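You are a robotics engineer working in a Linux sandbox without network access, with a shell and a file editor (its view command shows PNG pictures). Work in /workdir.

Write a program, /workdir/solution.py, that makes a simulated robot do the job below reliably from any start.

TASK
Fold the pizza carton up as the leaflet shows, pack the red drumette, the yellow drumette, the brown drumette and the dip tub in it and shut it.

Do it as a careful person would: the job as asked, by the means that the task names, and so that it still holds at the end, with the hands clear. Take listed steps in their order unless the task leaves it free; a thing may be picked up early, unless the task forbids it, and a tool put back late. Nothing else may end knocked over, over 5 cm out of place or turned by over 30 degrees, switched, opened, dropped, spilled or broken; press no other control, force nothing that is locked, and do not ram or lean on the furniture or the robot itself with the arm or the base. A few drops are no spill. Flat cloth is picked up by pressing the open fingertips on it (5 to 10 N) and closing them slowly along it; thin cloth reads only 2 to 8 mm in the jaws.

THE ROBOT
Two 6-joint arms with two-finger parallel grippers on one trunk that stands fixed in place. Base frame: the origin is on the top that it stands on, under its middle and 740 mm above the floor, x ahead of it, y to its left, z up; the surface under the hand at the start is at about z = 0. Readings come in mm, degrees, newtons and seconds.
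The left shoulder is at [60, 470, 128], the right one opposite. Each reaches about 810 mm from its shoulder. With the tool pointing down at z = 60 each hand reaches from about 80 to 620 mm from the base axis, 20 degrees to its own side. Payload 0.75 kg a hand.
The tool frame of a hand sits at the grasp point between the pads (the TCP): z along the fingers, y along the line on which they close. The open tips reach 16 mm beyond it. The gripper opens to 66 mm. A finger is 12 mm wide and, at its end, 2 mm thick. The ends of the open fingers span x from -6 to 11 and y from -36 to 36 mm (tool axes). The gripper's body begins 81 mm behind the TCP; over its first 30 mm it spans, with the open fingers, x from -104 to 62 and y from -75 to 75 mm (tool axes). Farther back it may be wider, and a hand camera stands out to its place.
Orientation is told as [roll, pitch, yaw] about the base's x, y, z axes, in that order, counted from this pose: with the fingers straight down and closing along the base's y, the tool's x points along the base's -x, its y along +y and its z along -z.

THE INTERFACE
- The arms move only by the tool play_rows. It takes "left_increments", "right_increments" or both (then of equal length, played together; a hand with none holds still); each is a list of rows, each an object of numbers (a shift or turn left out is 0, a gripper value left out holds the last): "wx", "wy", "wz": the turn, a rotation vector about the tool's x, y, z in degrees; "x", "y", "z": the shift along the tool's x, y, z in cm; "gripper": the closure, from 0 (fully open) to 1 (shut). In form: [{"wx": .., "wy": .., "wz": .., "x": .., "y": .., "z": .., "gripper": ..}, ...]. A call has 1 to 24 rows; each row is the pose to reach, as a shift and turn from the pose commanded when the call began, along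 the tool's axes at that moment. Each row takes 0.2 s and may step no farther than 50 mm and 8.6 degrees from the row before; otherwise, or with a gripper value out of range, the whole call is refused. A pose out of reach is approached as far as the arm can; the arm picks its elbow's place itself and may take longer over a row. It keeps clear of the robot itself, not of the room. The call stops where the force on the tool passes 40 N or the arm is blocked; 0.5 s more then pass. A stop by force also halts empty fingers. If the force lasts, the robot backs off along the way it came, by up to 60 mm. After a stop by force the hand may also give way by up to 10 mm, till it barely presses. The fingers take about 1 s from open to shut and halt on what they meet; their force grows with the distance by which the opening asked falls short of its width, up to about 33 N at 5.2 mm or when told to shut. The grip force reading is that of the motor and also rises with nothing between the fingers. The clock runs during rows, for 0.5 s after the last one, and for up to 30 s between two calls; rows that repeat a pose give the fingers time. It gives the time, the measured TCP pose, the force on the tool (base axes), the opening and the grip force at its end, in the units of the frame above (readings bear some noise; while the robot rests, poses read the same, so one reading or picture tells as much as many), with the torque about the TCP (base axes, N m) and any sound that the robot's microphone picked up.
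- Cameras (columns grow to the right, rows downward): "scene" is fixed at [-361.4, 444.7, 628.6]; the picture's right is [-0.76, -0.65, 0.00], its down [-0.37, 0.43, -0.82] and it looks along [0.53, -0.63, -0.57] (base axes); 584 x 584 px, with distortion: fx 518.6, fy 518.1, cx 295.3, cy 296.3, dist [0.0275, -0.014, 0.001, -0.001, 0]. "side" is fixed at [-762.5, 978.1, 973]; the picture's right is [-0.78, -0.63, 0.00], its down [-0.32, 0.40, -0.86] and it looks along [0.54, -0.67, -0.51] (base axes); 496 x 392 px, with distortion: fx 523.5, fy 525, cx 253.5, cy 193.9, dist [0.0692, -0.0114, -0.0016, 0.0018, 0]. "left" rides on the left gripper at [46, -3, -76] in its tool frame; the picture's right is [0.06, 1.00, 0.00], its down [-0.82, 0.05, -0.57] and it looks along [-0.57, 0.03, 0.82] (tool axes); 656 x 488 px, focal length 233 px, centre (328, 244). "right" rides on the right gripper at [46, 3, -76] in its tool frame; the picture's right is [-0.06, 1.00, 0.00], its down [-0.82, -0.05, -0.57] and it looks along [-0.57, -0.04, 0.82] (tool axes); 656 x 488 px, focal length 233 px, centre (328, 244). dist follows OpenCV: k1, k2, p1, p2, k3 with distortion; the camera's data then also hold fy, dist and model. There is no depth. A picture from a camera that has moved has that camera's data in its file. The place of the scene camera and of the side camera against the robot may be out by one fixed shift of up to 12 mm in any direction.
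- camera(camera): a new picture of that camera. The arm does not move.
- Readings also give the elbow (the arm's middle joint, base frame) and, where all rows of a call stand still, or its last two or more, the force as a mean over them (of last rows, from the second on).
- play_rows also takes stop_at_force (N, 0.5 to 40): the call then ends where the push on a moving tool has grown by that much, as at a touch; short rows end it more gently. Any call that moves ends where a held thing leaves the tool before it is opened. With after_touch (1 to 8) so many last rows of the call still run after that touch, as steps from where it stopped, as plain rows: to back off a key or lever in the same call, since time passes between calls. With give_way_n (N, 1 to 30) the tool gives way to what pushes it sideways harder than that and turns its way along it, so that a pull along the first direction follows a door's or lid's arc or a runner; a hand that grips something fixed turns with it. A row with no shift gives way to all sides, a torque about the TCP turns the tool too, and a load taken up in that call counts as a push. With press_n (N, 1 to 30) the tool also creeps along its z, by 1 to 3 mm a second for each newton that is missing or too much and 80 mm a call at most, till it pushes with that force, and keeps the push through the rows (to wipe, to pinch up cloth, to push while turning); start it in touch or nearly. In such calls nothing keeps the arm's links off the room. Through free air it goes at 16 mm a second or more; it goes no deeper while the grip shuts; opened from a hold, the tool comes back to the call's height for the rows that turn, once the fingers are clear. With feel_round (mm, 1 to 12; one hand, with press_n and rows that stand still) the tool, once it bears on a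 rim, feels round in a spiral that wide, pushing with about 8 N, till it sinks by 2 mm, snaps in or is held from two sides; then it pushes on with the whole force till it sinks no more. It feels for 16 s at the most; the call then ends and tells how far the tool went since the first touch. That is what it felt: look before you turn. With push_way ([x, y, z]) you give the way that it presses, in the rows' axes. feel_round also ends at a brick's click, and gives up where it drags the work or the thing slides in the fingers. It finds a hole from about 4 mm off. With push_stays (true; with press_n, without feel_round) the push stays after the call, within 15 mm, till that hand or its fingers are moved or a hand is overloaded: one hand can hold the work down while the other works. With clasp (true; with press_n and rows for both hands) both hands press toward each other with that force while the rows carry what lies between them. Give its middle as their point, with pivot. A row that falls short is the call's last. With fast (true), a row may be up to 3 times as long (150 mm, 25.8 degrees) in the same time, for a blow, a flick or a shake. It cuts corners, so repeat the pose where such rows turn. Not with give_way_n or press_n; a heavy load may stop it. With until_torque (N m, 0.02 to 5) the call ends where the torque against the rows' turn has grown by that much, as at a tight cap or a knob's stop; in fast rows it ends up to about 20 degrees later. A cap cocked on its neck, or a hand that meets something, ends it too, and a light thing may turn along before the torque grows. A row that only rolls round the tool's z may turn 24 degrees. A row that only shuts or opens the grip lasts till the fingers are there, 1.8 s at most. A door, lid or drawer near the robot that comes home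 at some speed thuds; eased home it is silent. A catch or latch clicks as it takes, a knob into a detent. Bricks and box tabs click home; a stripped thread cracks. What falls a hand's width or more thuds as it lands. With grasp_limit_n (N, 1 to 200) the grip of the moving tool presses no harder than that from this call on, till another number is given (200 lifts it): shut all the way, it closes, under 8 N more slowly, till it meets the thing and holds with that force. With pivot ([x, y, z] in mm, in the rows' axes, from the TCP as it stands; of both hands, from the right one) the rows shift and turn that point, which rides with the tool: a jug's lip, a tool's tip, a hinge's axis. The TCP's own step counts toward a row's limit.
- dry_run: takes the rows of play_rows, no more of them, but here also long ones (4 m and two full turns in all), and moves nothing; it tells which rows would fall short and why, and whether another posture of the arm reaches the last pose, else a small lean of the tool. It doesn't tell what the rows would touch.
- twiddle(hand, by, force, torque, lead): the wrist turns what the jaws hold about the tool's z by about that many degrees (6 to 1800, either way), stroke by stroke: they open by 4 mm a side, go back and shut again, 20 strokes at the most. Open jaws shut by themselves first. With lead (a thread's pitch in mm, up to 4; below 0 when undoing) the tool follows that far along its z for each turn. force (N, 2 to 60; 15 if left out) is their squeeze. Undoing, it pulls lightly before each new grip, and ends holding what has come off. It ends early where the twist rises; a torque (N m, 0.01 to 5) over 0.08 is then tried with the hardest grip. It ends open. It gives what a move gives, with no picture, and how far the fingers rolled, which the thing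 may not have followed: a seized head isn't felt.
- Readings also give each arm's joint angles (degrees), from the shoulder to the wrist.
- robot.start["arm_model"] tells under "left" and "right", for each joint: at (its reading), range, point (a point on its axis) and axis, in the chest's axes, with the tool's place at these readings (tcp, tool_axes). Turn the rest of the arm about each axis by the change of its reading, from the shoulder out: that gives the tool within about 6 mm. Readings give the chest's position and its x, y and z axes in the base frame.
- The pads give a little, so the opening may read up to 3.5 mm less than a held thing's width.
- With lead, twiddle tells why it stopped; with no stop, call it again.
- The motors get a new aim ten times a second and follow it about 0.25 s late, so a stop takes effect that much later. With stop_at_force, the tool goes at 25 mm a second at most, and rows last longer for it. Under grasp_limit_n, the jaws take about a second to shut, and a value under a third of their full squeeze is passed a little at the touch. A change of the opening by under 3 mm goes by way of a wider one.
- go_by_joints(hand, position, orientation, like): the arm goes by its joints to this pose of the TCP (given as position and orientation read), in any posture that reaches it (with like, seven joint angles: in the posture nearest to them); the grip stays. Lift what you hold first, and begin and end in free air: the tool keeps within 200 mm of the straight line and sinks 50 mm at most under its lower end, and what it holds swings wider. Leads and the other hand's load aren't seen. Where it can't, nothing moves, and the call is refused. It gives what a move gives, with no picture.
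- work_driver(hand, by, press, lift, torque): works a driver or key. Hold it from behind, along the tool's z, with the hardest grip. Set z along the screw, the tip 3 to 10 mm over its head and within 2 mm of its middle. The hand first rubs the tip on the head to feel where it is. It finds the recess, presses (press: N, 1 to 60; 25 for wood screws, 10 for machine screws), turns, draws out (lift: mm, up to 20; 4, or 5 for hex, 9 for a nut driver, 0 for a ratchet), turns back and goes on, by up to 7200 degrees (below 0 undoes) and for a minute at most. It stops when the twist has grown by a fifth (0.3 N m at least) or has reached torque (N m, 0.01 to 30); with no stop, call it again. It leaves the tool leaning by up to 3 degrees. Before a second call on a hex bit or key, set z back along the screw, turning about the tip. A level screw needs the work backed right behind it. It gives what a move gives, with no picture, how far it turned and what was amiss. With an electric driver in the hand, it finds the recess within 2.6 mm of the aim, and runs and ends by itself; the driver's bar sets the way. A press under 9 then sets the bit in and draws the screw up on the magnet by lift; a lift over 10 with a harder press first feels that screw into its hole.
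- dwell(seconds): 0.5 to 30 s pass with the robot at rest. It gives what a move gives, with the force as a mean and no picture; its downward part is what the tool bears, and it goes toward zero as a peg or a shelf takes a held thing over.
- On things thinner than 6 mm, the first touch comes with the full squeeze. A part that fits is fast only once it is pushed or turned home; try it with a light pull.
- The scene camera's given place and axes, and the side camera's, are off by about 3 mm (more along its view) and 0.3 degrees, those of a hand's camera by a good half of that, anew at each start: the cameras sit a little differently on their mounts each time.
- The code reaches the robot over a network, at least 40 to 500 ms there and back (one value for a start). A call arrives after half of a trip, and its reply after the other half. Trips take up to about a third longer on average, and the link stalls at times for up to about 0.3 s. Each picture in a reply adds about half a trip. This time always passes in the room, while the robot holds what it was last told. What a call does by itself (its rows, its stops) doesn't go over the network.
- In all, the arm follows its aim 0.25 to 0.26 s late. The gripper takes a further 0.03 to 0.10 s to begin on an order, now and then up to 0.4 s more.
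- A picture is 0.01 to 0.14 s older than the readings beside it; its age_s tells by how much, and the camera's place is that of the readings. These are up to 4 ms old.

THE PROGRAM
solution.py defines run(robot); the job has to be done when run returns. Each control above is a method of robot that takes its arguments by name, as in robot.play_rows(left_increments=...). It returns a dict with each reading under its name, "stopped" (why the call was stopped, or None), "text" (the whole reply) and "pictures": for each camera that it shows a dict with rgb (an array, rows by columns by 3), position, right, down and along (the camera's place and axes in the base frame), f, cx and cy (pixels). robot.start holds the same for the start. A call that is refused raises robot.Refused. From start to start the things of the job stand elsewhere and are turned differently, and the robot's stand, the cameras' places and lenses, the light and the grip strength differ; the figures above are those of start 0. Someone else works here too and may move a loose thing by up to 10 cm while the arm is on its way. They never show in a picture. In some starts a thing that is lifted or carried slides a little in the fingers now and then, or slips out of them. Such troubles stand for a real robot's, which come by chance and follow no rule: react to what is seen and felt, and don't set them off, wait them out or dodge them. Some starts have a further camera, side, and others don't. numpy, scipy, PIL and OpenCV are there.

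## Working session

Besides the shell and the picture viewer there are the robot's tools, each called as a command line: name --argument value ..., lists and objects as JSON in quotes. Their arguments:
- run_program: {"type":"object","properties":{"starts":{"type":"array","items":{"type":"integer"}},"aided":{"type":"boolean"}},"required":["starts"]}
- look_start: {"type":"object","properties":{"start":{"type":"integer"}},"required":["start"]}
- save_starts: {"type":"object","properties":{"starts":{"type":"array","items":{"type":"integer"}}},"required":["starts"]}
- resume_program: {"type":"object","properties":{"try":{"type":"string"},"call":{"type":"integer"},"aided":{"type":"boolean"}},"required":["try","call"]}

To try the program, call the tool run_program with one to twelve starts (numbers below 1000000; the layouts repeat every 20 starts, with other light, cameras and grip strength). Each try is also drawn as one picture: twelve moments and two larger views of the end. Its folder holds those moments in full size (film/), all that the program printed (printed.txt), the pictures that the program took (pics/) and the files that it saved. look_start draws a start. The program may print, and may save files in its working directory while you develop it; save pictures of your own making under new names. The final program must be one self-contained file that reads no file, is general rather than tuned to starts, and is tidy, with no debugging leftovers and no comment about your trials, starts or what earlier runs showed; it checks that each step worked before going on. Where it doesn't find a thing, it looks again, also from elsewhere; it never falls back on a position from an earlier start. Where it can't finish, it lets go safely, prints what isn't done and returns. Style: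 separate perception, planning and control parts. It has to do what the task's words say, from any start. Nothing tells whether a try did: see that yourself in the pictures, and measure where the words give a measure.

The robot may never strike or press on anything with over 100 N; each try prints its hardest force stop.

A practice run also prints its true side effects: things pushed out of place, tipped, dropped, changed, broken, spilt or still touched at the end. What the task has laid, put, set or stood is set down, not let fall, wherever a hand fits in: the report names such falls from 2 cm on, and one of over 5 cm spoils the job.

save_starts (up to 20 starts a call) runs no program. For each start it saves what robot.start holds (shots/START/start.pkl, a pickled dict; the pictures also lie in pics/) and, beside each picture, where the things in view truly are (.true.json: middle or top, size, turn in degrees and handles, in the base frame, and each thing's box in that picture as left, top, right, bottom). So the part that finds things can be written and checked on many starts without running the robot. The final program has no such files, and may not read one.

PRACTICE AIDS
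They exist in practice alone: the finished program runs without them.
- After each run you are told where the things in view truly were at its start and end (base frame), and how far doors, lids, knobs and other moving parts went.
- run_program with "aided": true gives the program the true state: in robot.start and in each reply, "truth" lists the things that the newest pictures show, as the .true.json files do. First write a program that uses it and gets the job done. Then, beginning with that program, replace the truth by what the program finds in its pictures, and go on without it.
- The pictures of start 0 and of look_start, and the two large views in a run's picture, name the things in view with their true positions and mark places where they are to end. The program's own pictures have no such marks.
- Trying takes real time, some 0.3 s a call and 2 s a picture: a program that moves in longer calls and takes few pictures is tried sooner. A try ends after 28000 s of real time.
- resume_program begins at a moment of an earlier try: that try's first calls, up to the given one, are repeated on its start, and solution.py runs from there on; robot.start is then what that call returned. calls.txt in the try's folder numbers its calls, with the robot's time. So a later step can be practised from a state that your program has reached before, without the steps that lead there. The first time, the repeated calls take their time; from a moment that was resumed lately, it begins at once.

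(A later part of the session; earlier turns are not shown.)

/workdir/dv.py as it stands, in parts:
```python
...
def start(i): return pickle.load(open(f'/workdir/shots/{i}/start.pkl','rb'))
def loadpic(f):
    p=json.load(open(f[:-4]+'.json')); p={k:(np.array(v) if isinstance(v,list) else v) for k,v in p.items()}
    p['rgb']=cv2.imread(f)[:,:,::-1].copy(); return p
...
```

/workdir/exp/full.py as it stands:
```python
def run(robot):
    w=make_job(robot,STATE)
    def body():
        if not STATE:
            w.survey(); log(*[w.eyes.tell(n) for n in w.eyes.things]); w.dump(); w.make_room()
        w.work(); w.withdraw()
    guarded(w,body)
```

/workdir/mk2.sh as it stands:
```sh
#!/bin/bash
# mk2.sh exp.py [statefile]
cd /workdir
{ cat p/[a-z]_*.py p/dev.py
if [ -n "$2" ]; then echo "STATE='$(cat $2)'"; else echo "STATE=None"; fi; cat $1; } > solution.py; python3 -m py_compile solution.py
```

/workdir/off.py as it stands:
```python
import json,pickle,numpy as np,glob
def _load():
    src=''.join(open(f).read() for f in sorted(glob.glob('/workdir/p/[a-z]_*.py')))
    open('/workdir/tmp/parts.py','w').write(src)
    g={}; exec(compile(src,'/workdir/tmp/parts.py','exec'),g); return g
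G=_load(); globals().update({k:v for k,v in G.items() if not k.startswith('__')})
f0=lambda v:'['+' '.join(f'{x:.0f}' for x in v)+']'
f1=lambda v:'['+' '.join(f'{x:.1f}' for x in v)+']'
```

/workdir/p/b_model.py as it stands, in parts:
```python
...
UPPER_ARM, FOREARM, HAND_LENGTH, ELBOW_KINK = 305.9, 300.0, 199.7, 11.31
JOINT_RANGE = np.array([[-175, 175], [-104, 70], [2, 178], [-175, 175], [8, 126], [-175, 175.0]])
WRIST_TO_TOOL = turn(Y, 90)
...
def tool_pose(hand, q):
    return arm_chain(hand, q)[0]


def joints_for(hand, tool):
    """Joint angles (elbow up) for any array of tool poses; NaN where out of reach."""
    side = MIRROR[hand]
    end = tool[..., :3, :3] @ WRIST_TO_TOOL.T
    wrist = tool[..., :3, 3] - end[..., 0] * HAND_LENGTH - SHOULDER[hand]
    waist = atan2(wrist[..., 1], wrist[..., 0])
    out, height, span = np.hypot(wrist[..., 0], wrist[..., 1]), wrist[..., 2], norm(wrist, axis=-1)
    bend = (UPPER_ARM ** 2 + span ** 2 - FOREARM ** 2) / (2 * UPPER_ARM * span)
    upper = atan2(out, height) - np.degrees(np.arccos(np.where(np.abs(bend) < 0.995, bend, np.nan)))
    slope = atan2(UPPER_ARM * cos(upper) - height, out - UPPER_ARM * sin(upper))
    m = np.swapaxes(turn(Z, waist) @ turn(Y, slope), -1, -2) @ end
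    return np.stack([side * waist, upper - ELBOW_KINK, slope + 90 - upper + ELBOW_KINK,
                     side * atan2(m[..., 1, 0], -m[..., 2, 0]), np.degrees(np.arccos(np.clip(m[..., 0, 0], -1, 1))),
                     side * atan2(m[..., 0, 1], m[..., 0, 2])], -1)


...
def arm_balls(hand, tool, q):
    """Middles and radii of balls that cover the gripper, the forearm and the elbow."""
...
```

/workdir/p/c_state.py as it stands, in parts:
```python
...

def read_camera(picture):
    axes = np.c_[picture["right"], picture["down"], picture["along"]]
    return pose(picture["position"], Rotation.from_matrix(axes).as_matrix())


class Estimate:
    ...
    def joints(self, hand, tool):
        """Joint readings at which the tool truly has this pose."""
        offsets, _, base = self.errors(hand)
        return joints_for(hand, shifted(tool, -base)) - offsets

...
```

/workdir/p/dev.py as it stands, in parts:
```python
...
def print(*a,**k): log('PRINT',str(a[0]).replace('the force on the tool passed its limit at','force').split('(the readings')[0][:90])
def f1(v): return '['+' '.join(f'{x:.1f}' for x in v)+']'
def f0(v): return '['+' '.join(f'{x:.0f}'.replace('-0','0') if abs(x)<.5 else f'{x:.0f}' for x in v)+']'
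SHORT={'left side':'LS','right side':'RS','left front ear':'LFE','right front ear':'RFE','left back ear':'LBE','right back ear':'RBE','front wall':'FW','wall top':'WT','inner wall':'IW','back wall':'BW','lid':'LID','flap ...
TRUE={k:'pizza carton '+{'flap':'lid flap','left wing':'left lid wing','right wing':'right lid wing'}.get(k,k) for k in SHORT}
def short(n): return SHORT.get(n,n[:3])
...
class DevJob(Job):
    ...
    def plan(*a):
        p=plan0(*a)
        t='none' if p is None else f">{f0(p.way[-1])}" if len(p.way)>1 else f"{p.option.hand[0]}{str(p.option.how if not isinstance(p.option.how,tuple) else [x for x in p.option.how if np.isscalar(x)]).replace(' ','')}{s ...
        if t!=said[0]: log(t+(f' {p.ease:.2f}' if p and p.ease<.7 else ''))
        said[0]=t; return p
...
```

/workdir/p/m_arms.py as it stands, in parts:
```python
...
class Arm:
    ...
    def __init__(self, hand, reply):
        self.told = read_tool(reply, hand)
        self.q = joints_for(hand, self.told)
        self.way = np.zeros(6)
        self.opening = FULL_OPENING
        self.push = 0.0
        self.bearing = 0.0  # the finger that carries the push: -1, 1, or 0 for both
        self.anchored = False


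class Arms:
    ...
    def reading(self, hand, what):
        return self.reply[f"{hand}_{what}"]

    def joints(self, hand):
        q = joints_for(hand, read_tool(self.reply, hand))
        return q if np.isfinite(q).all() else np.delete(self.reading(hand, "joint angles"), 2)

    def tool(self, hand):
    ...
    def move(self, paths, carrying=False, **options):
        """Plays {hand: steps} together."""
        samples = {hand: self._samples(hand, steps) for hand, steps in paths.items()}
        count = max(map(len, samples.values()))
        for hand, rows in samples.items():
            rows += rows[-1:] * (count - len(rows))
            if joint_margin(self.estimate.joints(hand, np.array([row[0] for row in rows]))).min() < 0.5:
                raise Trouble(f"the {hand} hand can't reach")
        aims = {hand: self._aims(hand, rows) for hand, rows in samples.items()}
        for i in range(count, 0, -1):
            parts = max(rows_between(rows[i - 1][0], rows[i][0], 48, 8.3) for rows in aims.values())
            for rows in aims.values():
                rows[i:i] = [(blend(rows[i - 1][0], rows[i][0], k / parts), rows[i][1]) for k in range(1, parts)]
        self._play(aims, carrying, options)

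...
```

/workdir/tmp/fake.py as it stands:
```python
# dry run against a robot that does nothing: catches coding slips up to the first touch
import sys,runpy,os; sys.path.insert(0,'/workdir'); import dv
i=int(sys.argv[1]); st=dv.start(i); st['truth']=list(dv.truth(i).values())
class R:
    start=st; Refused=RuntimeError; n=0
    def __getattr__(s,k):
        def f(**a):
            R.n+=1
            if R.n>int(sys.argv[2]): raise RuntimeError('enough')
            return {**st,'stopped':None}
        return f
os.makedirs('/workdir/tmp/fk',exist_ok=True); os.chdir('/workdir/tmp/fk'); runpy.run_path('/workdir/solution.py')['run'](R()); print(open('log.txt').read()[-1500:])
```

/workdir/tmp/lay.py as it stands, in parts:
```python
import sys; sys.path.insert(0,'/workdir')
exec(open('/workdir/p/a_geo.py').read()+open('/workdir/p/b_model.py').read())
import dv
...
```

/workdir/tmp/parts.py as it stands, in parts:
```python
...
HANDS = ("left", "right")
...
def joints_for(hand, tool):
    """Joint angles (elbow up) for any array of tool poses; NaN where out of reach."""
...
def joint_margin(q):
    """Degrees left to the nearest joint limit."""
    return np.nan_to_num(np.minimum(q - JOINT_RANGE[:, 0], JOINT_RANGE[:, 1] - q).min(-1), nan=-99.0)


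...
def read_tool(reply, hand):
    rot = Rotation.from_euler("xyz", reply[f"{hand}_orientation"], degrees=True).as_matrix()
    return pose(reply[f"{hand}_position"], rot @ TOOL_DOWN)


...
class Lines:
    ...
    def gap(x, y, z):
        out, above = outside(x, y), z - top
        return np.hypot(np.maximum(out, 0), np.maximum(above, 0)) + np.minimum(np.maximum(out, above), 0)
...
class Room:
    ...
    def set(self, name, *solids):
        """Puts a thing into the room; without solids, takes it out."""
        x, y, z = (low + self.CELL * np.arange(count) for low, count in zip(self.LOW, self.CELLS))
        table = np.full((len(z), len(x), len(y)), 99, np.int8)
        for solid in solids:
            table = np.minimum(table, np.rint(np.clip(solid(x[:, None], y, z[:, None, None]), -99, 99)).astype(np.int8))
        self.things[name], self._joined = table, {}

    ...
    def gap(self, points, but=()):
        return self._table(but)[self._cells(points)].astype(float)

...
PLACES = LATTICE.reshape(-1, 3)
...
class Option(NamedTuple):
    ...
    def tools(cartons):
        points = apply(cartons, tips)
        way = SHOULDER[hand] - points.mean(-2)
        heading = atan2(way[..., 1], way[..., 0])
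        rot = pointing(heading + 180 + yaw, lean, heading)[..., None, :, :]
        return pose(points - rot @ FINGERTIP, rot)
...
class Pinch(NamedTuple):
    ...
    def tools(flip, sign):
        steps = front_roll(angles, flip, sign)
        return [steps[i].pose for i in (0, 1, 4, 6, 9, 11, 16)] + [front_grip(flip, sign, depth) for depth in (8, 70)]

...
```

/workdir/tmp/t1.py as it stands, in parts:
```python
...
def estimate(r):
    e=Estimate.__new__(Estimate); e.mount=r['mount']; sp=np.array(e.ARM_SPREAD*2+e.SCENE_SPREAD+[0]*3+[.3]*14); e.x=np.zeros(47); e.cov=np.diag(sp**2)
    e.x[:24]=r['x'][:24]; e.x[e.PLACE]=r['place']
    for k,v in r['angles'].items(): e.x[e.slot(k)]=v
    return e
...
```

View /workdir/tmp/m.png

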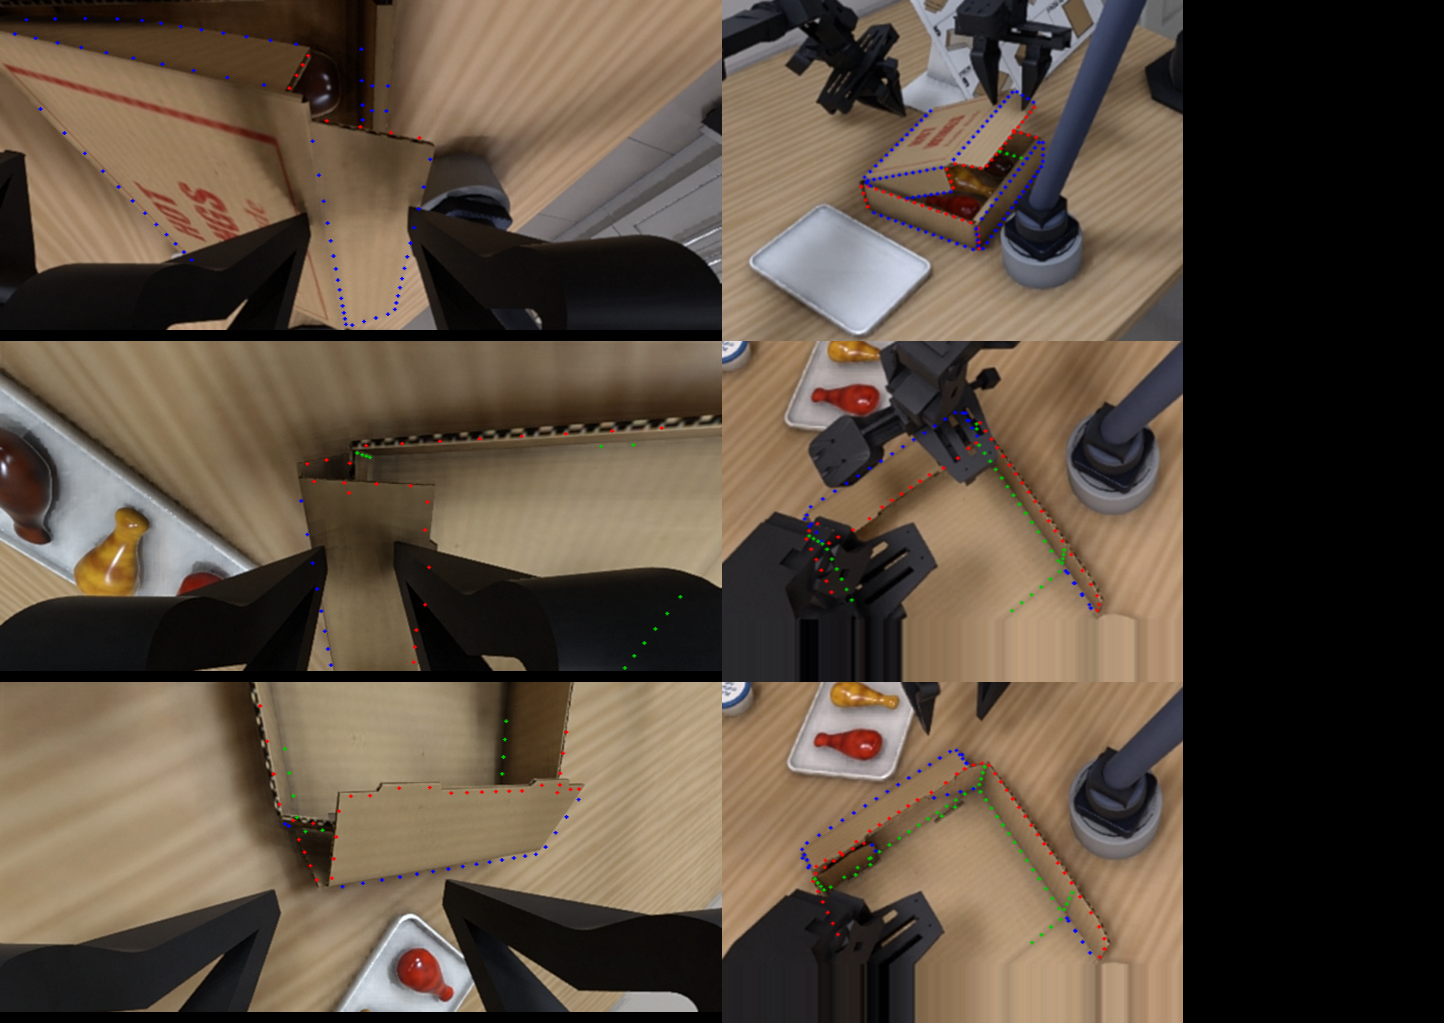

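```bash
cd /workdir; export OMP_NUM_THREADS=1; time python3 track.py 999 2 0;  ./mk2.sh exp/full.py; python3 tmp/fake.py 4 40
```

```text
084_start6 104 1.6s place [1.7 2.9 3.9] yaw [0.3 0.8 1.0] rel [1.5 2.9 10.4] ang [2.3 4.5 49.3] q [0.8 1.2 1.4]
     88r q1.6 1s LS10>1~1 | 192l q1.5 0s rel4 | 247l q1.5 16s | 257l q1.4 1s LFE86>71~1 | 266l q1.5 22s | 328r q1.5 0s rel9 | 348r q1.4 0s RW11>-0~1 | 603r q1.4 0s rel10 | 607r q1.4 0s rel10 | 732r q0.8 27s lid*67>58~1 fla*35>84~4 | 734r q1.0 19s rel6 | 736r q1.0 12s rel5 | 738r q1.0 1s rel5
083_start4 84 1.2s place [1.2 1.8 5.4] yaw [0.3 0.7 1.3] rel [1.8 2.6 4.1] ang [2.4 5.1 19.4] q [1.1 1.2 1.5]
     48r q1.7 1s LS10>1~1 | 197l q1.4 7s WT*27>41~2 | 224l q1.6 18s LFE*90>103~3 | 516r q1.6 0s rel4 | 580l q1.4 7s fla*86>67~1
], 'rang; ! 34 {'left': {'at': [52.45, 21.26, 0.0, 57.45, 0.09, 102.07, 52.37], 'rang; ! 35 {'left': {'at': [52.45, 21.26, 0.0, 57.45, 0.09, 102.07, 52.37], 'rang; ! 36 {'left': {'at': [52.45, 21.26, 0.0, 57.45, 0.09, 102.07, 52.37], 'rang; ! 37 {'left': {'at': [52.45, 21.26, 0.0, 57.45, 0.09, 102.07, 52.37], 'rang; ! 38 {'left': {'at': [52.45, 21.26, 0.0, 57.45, 0.09, 102.07, 52.37], 'rang; ! 39 {'left': {'at': [52.45, 21.26, 0.0, 57.45, 0.09, 102.07, 52.37], 'rang; ! 40 {'left': {'at': [52.45, 21.26, 0.0, 57.45, 0.09, 102.07, 52.37], 'rang; PRINT right side: enough; ^^
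  File "/workdir/solution.py", line 2358, in sees_carton
    self.eyes.check(*hands)
    ~~~~~~~~~~~~~~~^^^^^^^^
  File "/workdir/solution.py", line 2540, in check
    try: super().check(*hands)
         ~~~~~~~~~~~~~^^^^^^^^
  File "/workdir/solution.py", line 1687, in check
    views = self.look(*hands, "scene") if self.handled or not hands else self.look(*hands)
            ~~~~~~~~~^^^^^^^^^^^^^^^^^
  File "/workdir/solution.py", line 1597, in look
    self.views = [View(name, self.robot.camera(camera=name)["pictures"][name], self.estimate) for name in cameras]
                             ~~~~~~~~~~~~~~~~~^^^^^^^^^^^^^
  File "/workdir/solution.py", line 2520, in call
    r=getattr(s.r,k)(**a); s.n+=1
  File "/workdir/tmp/fake.py", line 9, in f
    if R.n>int(sys.argv[2]): raise RuntimeError('enough')
                             ^^^^^^^^^^^^^^^^^^^^^^^^^^^^
RuntimeError: enough
; done [] 40 71s cpu 72; 
real	2m49.977s
user	4m25.489s
sys	0m4.733s
```

run_program --starts '[21,22,25]' --aided true

```text
start 21: the program ran to its end; ended at 585 s after 243 calls; force stops 0; side effects: none; picture: runs/085_start21/film.png
truly, at the start (base frame, mm): pizza carton middle [56.0, -229.0, 2.0], turned -162.0 degrees; red drumette middle [343.0, 180.0, 18.0], turned 24.0 degrees; pizza carton inside top [57.0, -231.0, 3.0], turned -162.0 degrees; yellow drumette middle [372.0, 125.0, 19.0], turned -154.0 degrees; brown drumette middle [401.0, 71.0, 18.0], turned 32.0 degrees; dip tub middle [139.0, 93.0, 17.0], turned -139.0 degrees; leaflet middle [477.0, -301.0, 133.0], turned -79.0 degrees; oblong dish middle [372.0, 125.0, 6.0], turned 28.0 degrees; pizza carton left back ear middle [200.0, -298.0, 2.0], turned to 0.0 degrees (shut 90.0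, open 0.0); pizza carton left side middle [166.0, -193.0, 2.0], turned to 0.0 degrees (shut 90.0, open 0.0); pizza carton left lid wing middle [224.0, -405.0, 2.0], turned to 0.0 degrees (shut 90.0, open 0.0); pizza carton left front ear middle [131.0, -87.0, 2.0], turned to -0.0 degrees (shut 90.0, open 0.0); pizza carton back wall middle [90.0, -334.0, 2.0], turned to -0.0 degrees (shut 90.0, open 0.0); pizza carton lid middle [123.0, -435.0, 2.0], turned to 0.0 degrees (shut 90.0, open 0.0); pizza carton front wall middle [22.0, -124.0, 2.0], turned to -0.0 degrees (shut 90.0, open 0.0); pizza carton wall top middle [13.0, -98.0, 2.0], turned to -0.0 degrees (shut 90.0, open 0.0)
truly, at the end (base frame, mm): pizza carton middle [234.0, -179.0, 2.0], turned 171.0 degrees; red drumette middle [343.0, 180.0, 18.0], turned 24.0 degrees; pizza carton inside top [234.0, -181.0, 3.0], turned 171.0 degrees; yellow drumette middle [372.0, 125.0, 19.0], turned -154.0 degrees; brown drumette middle [401.0, 71.0, 18.0], turned 32.0 degrees; dip tub middle [149.0, 242.0, 17.0], turned -140.0 degrees; pizza carton right back ear middle [119.0, -273.0, 24.0], turned to -0.5 degrees (shut 90.0, open 0.0); pizza carton right side middle [136.0, -164.0, 24.0], turned to 69.8 degrees (shut 90.0, open 0.0); pizza carton inner wall middle [259.0, -20.0, 19.0], turned to 0.0 degrees (shut 90.0, open 0.0); pizza carton back wall middle [217.0, -289.0, 2.0], turned to 0.0 degrees (shut 90.0, open 0.0); pizza carton right front ear middle [175.0, -74.0, 33.0], turned to 66.4 degrees (shut 90.0, open 0.0); pizza carton wall top middle [255.0, -43.0, 7.0], turned to 22.8 degrees (shut 90.0, open 0.0); pizza carton left front ear middle [324.0, -97.0, 34.0], turned to 67.2 degrees (shut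 90.0, open 0.0); pizza carton front wall middle [251.0, -70.0, 3.0], turned to 4.6 degrees (shut 90.0, open 0.0); pizza carton right lid wing middle [96.0, -380.0, 2.0], turned to 0.1 degrees (shut 90.0, open 0.0); pizza carton lid middle [201.0, -393.0, 2.0], turned to -0.0 degrees (shut 90.0, open 0.0)
truly, parts that move: pizza carton left back ear turns from 90 (shut) to 0 (open) degrees: 0 at the start, -0.6 to 0.1 on the way, -0.5 at the end; pizza carton left side turns from 90 (shut) to 0 (open) degrees: 0 at the start, 0 to 132 on the way, 67.7 at the end; pizza carton left lid wing turns from 90 (shut) to 0 (open) degrees: 0 at the start, 0 to 1.4 on the way, 1.4 at the end; pizza carton left front ear turns from 90 (shut) to 0 (open) degrees: -0 at the start, -0 to 67.8 on the way, 67.2 at the end; pizza carton back wall turns from 90 (shut) to 0 (open) degrees: -0 at the start, -0.7 to 1 on the way, 0 at the end; pizza carton lid turns from 90 (shut) to 0 (open) degrees: 0 at the start, -0.2 to 0.2 on the way, -0 at the end; pizza carton front wall turns from 90 (shut) to 0 (open) degrees: -0 at the start, -0 to 4.6 on the way, 4.6 at the end; pizza carton wall top turns from 90 (shut) to 0 (open) degrees: -0 at the start, -0 to 22.8 on the way, 22.8 at the end

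start 22: the program ran to its end; ended at 15 s after 2 calls; force stops 0; side effects: none; picture: runs/085_start22/film.png
truly, at the start (base frame, mm): pizza carton middle [94.0, -239.0, 2.0], turned -162.0 degrees; red drumette middle [275.0, 386.0, 18.0], turned -31.0 degrees; pizza carton inside top [95.0, -241.0, 3.0], turned -162.0 degrees; yellow drumette middle [246.0, 331.0, 19.0], turned 151.0 degrees; brown drumette middle [219.0, 276.0, 18.0], turned -23.0 degrees; dip tub middle [238.0, 18.0, 17.0], turned -55.0 degrees; leaflet middle [452.0, -141.0, 133.0], turned -93.0 degrees; oblong dish middle [247.0, 331.0, 6.0], turned -27.0 degrees; pizza carton left front ear middle [171.0, -97.0, 2.0], turned to -0.0 degrees (shut 90.0, open 0.0); pizza carton left side middle [205.0, -205.0, 2.0], turned to 0.0 degrees (shut 90.0, open 0.0); pizza carton inner wall middle [45.0, -82.0, 2.0], turned to 0.0 degrees (shut 90.0, open 0.0); pizza carton wall top middle [53.0, -108.0, 2.0], turned to -0.0 degrees (shut 90.0, open 0.0); pizza carton front wall middle [61.0, -134.0, 2.0], turned to -0.0 degrees (shut 90.0, open 0.0); pizza carton left back ear middle [238.0, -310.0, 2.0], turned to 0.0 degrees (shut 90.0, open 0.0); pizza carton right front ear middle [-50.0, -167.0, 2.0], turned to -0.0 degrees (shut 90.0, open 0.0); pizza carton back wall middle [128.0, -345.0, 2.0], turned to -0.0 degrees (shut 90.0, open 0.0)
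truly, at the end (base frame, mm): pizza carton middle [94.0, -239.0, 2.0], turned -162.0 degrees; red drumette middle [275.0, 386.0, 18.0], turned -31.0 degrees; pizza carton inside top [95.0, -241.0, 3.0], turned -162.0 degrees; yellow drumette middle [246.0, 331.0, 19.0], turned 151.0 degrees; brown drumette middle [219.0, 276.0, 18.0], turned -23.0 degrees; dip tub middle [238.0, 18.0, 17.0], turned -55.0 degrees; leaflet middle [452.0, -141.0, 133.0], turned -93.0 degrees; pizza carton left front ear middle [171.0, -97.0, 2.0], turned to -0.0 degrees (shut 90.0, open 0.0); oblong dish middle [247.0, 331.0, 6.0], turned -27.0 degrees; pizza carton left side middle [205.0, -205.0, 2.0], turned to 0.0 degrees (shut 90.0, open 0.0); pizza carton inner wall middle [45.0, -82.0, 2.0], turned to 0.0 degrees (shut 90.0, open 0.0); pizza carton wall top middle [53.0, -108.0, 2.0], turned to -0.0 degrees (shut 90.0, open 0.0); pizza carton front wall middle [61.0, -134.0, 2.0], turned to -0.0 degrees (shut 90.0, open 0.0); pizza carton left back ear middle [238.0, -310.0, 2.0], turned to 0.0 degrees (shut 90.0, open 0.0); pizza carton right front ear middle [-50.0, -167.0, 2.0], turned to -0.0 degrees (shut 90.0, open 0.0); pizza carton back wall middle [128.0, -345.0, 2.0], turned to -0.0 degrees (shut 90.0, open 0.0)
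truly, parts that move: pizza carton left front ear turns from 90 (shut) to 0 (open) degrees: -0 at the start, -0 to -0 on the way, -0 at the end; pizza carton left side turns from 90 (shut) to 0 (open) degrees: 0 at the start, 0 to 0 on the way, 0 at the end; pizza carton inner wall turns from 90 (shut) to 0 (open) degrees: 0 at the start, 0 to 0 on the way, 0 at the end; pizza carton wall top turns from 90 (shut) to 0 (open) degrees: -0 at the start, -0 to -0 on the way, -0 at the end; pizza carton front wall turns from 90 (shut) to 0 (open) degrees: -0 at the start, -0 to -0 on the way, -0 at the end; pizza carton left back ear turns from 90 (shut) to 0 (open) degrees: 0 at the start, 0 to 0 on the way, 0 at the end; pizza carton right front ear turns from 90 (shut) to 0 (open) degrees: -0 at the start, -0 to -0 on the way, -0 at the end; pizza carton back wall turns from 90 (shut) to 0 (open) degrees: -0 at the start, -0 to -0 on the way, -0 at the end
solution.py:909: RuntimeWarning: invalid value encountered in cast
  x, y, z = np.moveaxis(np.clip(np.rint((points - self.LOW) / self.CELL).astype(int), 0, self.CELLS - 1), -1, 0)

start 25: the program ran to its end; ended at 164 s after 59 calls; force stops 0; side effects: none; picture: runs/085_start25/film.png
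truly, at the start (base frame, mm): pizza carton middle [79.0, -215.0, 2.0], turned 145.0 degrees; red drumette middle [259.0, 73.0, 18.0], turned 126.0 degrees; pizza carton inside top [78.0, -217.0, 3.0], turned 145.0 degrees; yellow drumette middle [307.0, 113.0, 19.0], turned -52.0 degrees; brown drumette middle [353.0, 153.0, 18.0], turned 134.0 degrees; dip tub middle [315.0, -160.0, 17.0], turned -85.0 degrees; leaflet middle [494.0, -266.0, 133.0], turned -92.0 degrees; oblong dish middle [306.0, 113.0, 6.0], turned 130.0 degrees; pizza carton inner wall middle [174.0, -80.0, 2.0], turned to -0.0 degrees (shut 90.0, open 0.0); pizza carton wall top middle [158.0, -102.0, 2.0], turned to -0.0 degrees (shut 90.0, open 0.0); pizza carton front wall middle [143.0, -125.0, 2.0], turned to -0.0 degrees (shut 90.0, open 0.0); pizza carton left front ear middle [238.0, -190.0, 2.0], turned to -0.0 degrees (shut 90.0, open 0.0); pizza carton right front ear middle [49.0, -57.0, 2.0], turned to -0.0 degrees (shut 90.0, open 0.0); pizza carton left side middle [173.0, -282.0, 2.0], turned to 0.0 degrees (shut 90.0, open 0.0); pizza carton left back ear middle [110.0, -372.0, 2.0], turned to 0.0 degrees (shut 90.0, open 0.0); pizza carton right side middle [-16.0, -149.0, 2.0], turned to 0.0 degrees (shut 90.0, open 0.0)
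truly, at the end (base frame, mm): pizza carton middle [79.0, -215.0, 2.0], turned 145.0 degrees; red drumette middle [259.0, 73.0, 18.0], turned 126.0 degrees; pizza carton inside top [78.0, -217.0, 3.0], turned 145.0 degrees; yellow drumette middle [307.0, 113.0, 19.0], turned -52.0 degrees; brown drumette middle [353.0, 153.0, 18.0], turned 134.0 degrees; dip tub middle [74.0, 150.0, 17.0], turned 5.0 degrees; pizza carton right front ear middle [49.0, -57.0, 2.0], turned to -0.0 degrees (shut 90.0, open 0.0); oblong dish middle [306.0, 113.0, 6.0], turned 130.0 degrees; pizza carton inner wall middle [174.0, -80.0, 2.0], turned to -0.0 degrees (shut 90.0, open 0.0); pizza carton wall top middle [158.0, -102.0, 2.0], turned to -0.0 degrees (shut 90.0, open 0.0); pizza carton front wall middle [143.0, -125.0, 2.0], turned to -0.0 degrees (shut 90.0, open 0.0); pizza carton right side middle [-16.0, -149.0, 2.0], turned to 0.0 degrees (shut 90.0, open 0.0); pizza carton left front ear middle [238.0, -190.0, 2.0], turned to -0.0 degrees (shut 90.0, open 0.0); pizza carton right back ear middle [-79.0, -239.0, 2.0], turned to 0.0 degrees (shut 90.0, open 0.0)
truly, parts that move: pizza carton inner wall turns from 90 (shut) to 0 (open) degrees: -0 at the start, -0 to -0 on the way, -0 at the end; pizza carton wall top turns from 90 (shut) to 0 (open) degrees: -0 at the start, -0 to -0 on the way, -0 at the end; pizza carton front wall turns from 90 (shut) to 0 (open) degrees: -0 at the start, -0 to -0 on the way, -0 at the end; pizza carton left front ear turns from 90 (shut) to 0 (open) degrees: -0 at the start, -0 to -0 on the way, -0 at the end; pizza carton right front ear turns from 90 (shut) to 0 (open) degrees: -0 at the start, -0 to -0 on the way, -0 at the end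; pizza carton left side turns from 90 (shut) to 0 (open) degrees: 0 at the start, 0 to 0 on the way, 0 at the end; pizza carton left back ear turns from 90 (shut) to 0 (open) degrees: 0 at the start, 0 to 0 on the way, 0 at the end; pizza carton right side turns from 90 (shut) to 0 (open) degrees: 0 at the start, 0 to 0 on the way, 0 at the end
```

```bash
cd /workdir; for d in runs/085*; do echo "== $d"; cat $d/log.txt; echo; done
```

```text
== runs/085_start21
18 err[5 8 0]; lea[5 7 -1] dip[5 7 0] red[5 8 -2] yel[6 0 8] bro[6 0 -5] dis[3 10 -0]; 22 dip[4 7 0]; 24 dip[4 6 0]; 31 dip[3 7 0]; r[1,20]; 51 LS15; 64 LS29; 77 LS39; 87 LS69; >[180 -160 175]; r[-1,20]; 113 RS12; 125 RS27; 138 RS40; 148 RS70; l[45,20]LS 0.62; 160 RFE68; l[-45,20]RS; 174 LFE67; l[-1,-42,58]RS; 183 RS93?; 192 WT7? RS69; 200 RS88?; 209 WT23 RS69?; l[-1,0,58]RS; 217 RS88; 226 RS67; 234 RS87; 243 RS66; END front wall: no success in 4 tries; done ['LFE'] 243 1301s cpu 214; 
== runs/085_start22
dump(); w.make_room()
    ~~~~~~~~^^
  File "solution.py", line 2349, in survey
    if self.go_to_see(hand, self.card(), (yaw - 25, yaw, yaw + 25)) and self.sees_carton(hand):
       ~~~~~~~~~~~~~~^^^^^^^^^^^^^^^^^^^^^^^^^^^^^^^^^^^^^^^^^^^^^^
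  File "solution.py", line 1933, in go_to_see
    self.reach(hand, tool, FULL_OPENING)
    ~~~~~~~~~~^^^^^^^^^^^^^^^^^^^^^^^^^^
  File "solution.py", line 1919, in reach
    route = self.room.route(hand, self.arms.arm[hand].q, goal, balls)
  File "solution.py", line 969, in route
    found.append(gap(route))
                 ~~~^^^^^^^
  File "solution.py", line 948, in gap
    return least_gap(np.vstack([np.linspace(a, b, int(np.abs(b - a)[:3].max() / 2 + np.abs(b - a)[3:].max() / 6) + 2)
                                                  ~~~^^^^^^^^^^^^^^^^^^^^^^^^^^^^^^^^^^^^^^^^^^^^^^^^^^^^^^^^^^^
ValueError: cannot convert float NaN to integer
; done [] 2 28s cpu 13; 
== runs/085_start25
dip red yel[-2 -2 -5] bro dis lea[5 -4 -1]; 26 dip; 28 dip; 35 dip; r[-1,-20] 0.69; PRINT right side: no free way for the right hand; PRINT right side: no free way for the right hand; PRINT right side: no free way for the right hand; PRINT right side: no free way for the right hand; PRINT right side: no free way for the right hand; PRINT right side: no free way for the right hand; PRINT right side: no free way for the right hand; PRINT right side: no free way for the right hand; PRINT right side: no free way for the right hand; PRINT right side: no free way for the right hand; PRINT right side: no free way for the right hand; PRINT right side: no free way for the right hand; END right side: no success in 12 tries; done [] 59 336s cpu 90; 
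```

```bash
cd /workdir; for d in runs/083* runs/084*; do echo -n "$d: "; grep -o "[LR]FE[0-9]*\|FW[0-9]*\|plan [lr]\[[-0-9,]*58\]\|plan [lr]\[[-0-9,]*,90\]" $d/log.txt | head -9 | tr '\n' ' '; echo; done; python3 - <<'E'
from off import *; import dv
for i in range(20):
    s=dv.start(i)
    for h in HANDS:
        q=joints_for(h,read_tool(s,h)); j=np.delete(s[h+'_joint angles'],2)
        if not np.abs(q-j).max()<1.5 or joint_margin(j)<5: print(i,h,f1(q),f1(j),s[h+'_position'])
E
```

```text
runs/083_start4: RFE69 LFE74 plan l[-1,42,58] RFE70 FW45 RFE69 LFE87 FW44 LFE90 
runs/083_start7: RFE69 LFE75 plan l[-1,42,58] LFE76 FW46 LFE75 FW43 LFE87 LFE75 
runs/084_start13: RFE69 LFE73 plan l[-1,0,58] FW46 RFE87 LFE85 FW68 RFE76 FW50 
runs/084_start15: RFE68 LFE6 LFE28 LFE74 plan l[-1,-42,58] FW44 RFE86 LFE90 FW90 
runs/084_start19: RFE74 LFE69 plan l[-1,42,58] FW3 plan l[-1,42,58] LFE 
runs/084_start6: RFE72 LFE71 plan l[1,42,58] FW45 LFE86 RFE90 FW90 
runs/084_start8: 
runs/084_start9: RFE71 LFE73 plan l[1,42,58] FW46 RFE86 LFE90 FW90 FW 
8 left [64.4 nan nan nan nan nan] [64.4 45.9 22.6 0.0 112.4 64.3] [290.0, -10.7, 204.5]
```

```bash
cd /workdir; python3 - <<'E'
def sub(f,*pairs):
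    s=open(f).read()
    for a,b in pairs:
        assert s.count(a)==1,(f,a,s.count(a)); s=s.replace(a,b)
    open(f,'w').write(s)
sub('p/b_model.py',('[-104, 70], [2, 178]','[-104, 70], [19, 178]'),('np.abs(bend) < 0.995','np.abs(bend) <= 1'))
sub('p/m_arms.py',('''        self.q = joints_for(hand, self.told)
''','''        self.q = read_joints(reply, hand)
'''),('''        q = joints_for(hand, read_tool(self.reply, hand))
        return q if np.isfinite(q).all() else np.delete(self.reading(hand, "joint angles"), 2)
''','''        return read_joints(self.reply, hand)
'''),('''np.array([row[0] for row in rows]))).min() < 0.5:''','''np.array([row[0] for row in rows]))).min() < min(0.5, joint_margin(self.arm[hand].q) - 1):'''))
sub('p/c_state.py',('''def read_camera(''','''def read_joints(reply, hand):
    q = joints_for(hand, read_tool(reply, hand))
    return q if np.isfinite(q).all() else np.delete(reply[f"{hand}_joint angles"], 2)


def read_camera('''))
E
cat > st.py <<'E'
# loads a dumped state offline
from off import *
import base64,os,glob
os.makedirs('/workdir/tmp/fk',exist_ok=True); _c=os.getcwd(); os.chdir('/workdir/tmp/fk'); exec(open('/workdir/p/dev.py').read(),G); os.chdir(_c)
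def job(run,n):
    class R: start={'pictures':{}}; Refused=KeyError
    return G['make_job'](R,open(f'/workdir/runs/{run}/state_{n}.txt').read())
E
ls runs/085_start22 runs/085_start22/pics | head -30; python3 - <<'E'
from st import *
import dv
p=dv.loadpic('runs/085_start22/pics/000_right.png'); print(p['position'])
w=job('085_start25',37); st=w.planner.groups[0][0]; print(w.estimate.place)
p=w.planner.plan(st.need(w.angles),w.estimate.place,w.angles,np.zeros(len(PLACES))); T=p.option.tools(w.estimate.carton)[0]; h=p.option.hand
goal=w.estimate.joints(h,T); print(p.option.how,f0(w.arms.arm[h].q),f0(goal),f0(T[:3,3]))
for q in np.linspace(w.arms.arm[h].q,goal,6):
    m,r=arm_balls(h,tool_pose(h,q),q); print({n:int((w.room.gap(m,tuple(set(w.room.things)-{n}))-r).min()) for n in w.room.things},f0(tool_pose(h,q)[:3,3]))
E
```

```text
runs/085_start22:
calls.txt
film
film.png
log.txt
pics
printed.txt
solution.py

runs/085_start22/pics:
000_left.json
000_left.png
000_right.json
000_right.png
000_scene.json
000_scene.png
000_side.json
000_side.png
[243.2  19.4 281.7]
[  77.4032531  -214.95142262  144.39184004]
(-1, -20) [89 46 45 0 71 -2] [103 6 110 -4 67 49] [-3 -129 88]
{'robot': 18, 'leaflet': 59, 'dish': 59, 'dip tub': 53} [72 151 102]
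{'robot': -11, 'leaflet': 59, 'dish': 59, 'dip tub': 56} [45 109 105]
{'robot': -26, 'leaflet': 59, 'dish': 59, 'dip tub': 59} [23 60 106]
{'robot': -55, 'leaflet': 59, 'dish': 59, 'dip tub': 59} [7 3 103]
{'robot': -22, 'leaflet': 59, 'dish': 59, 'dip tub': 59} [-3 -59 98]
{'robot': 9, 'leaflet': 59, 'dish': 59, 'dip tub': 59} [-6 -126 89]
```

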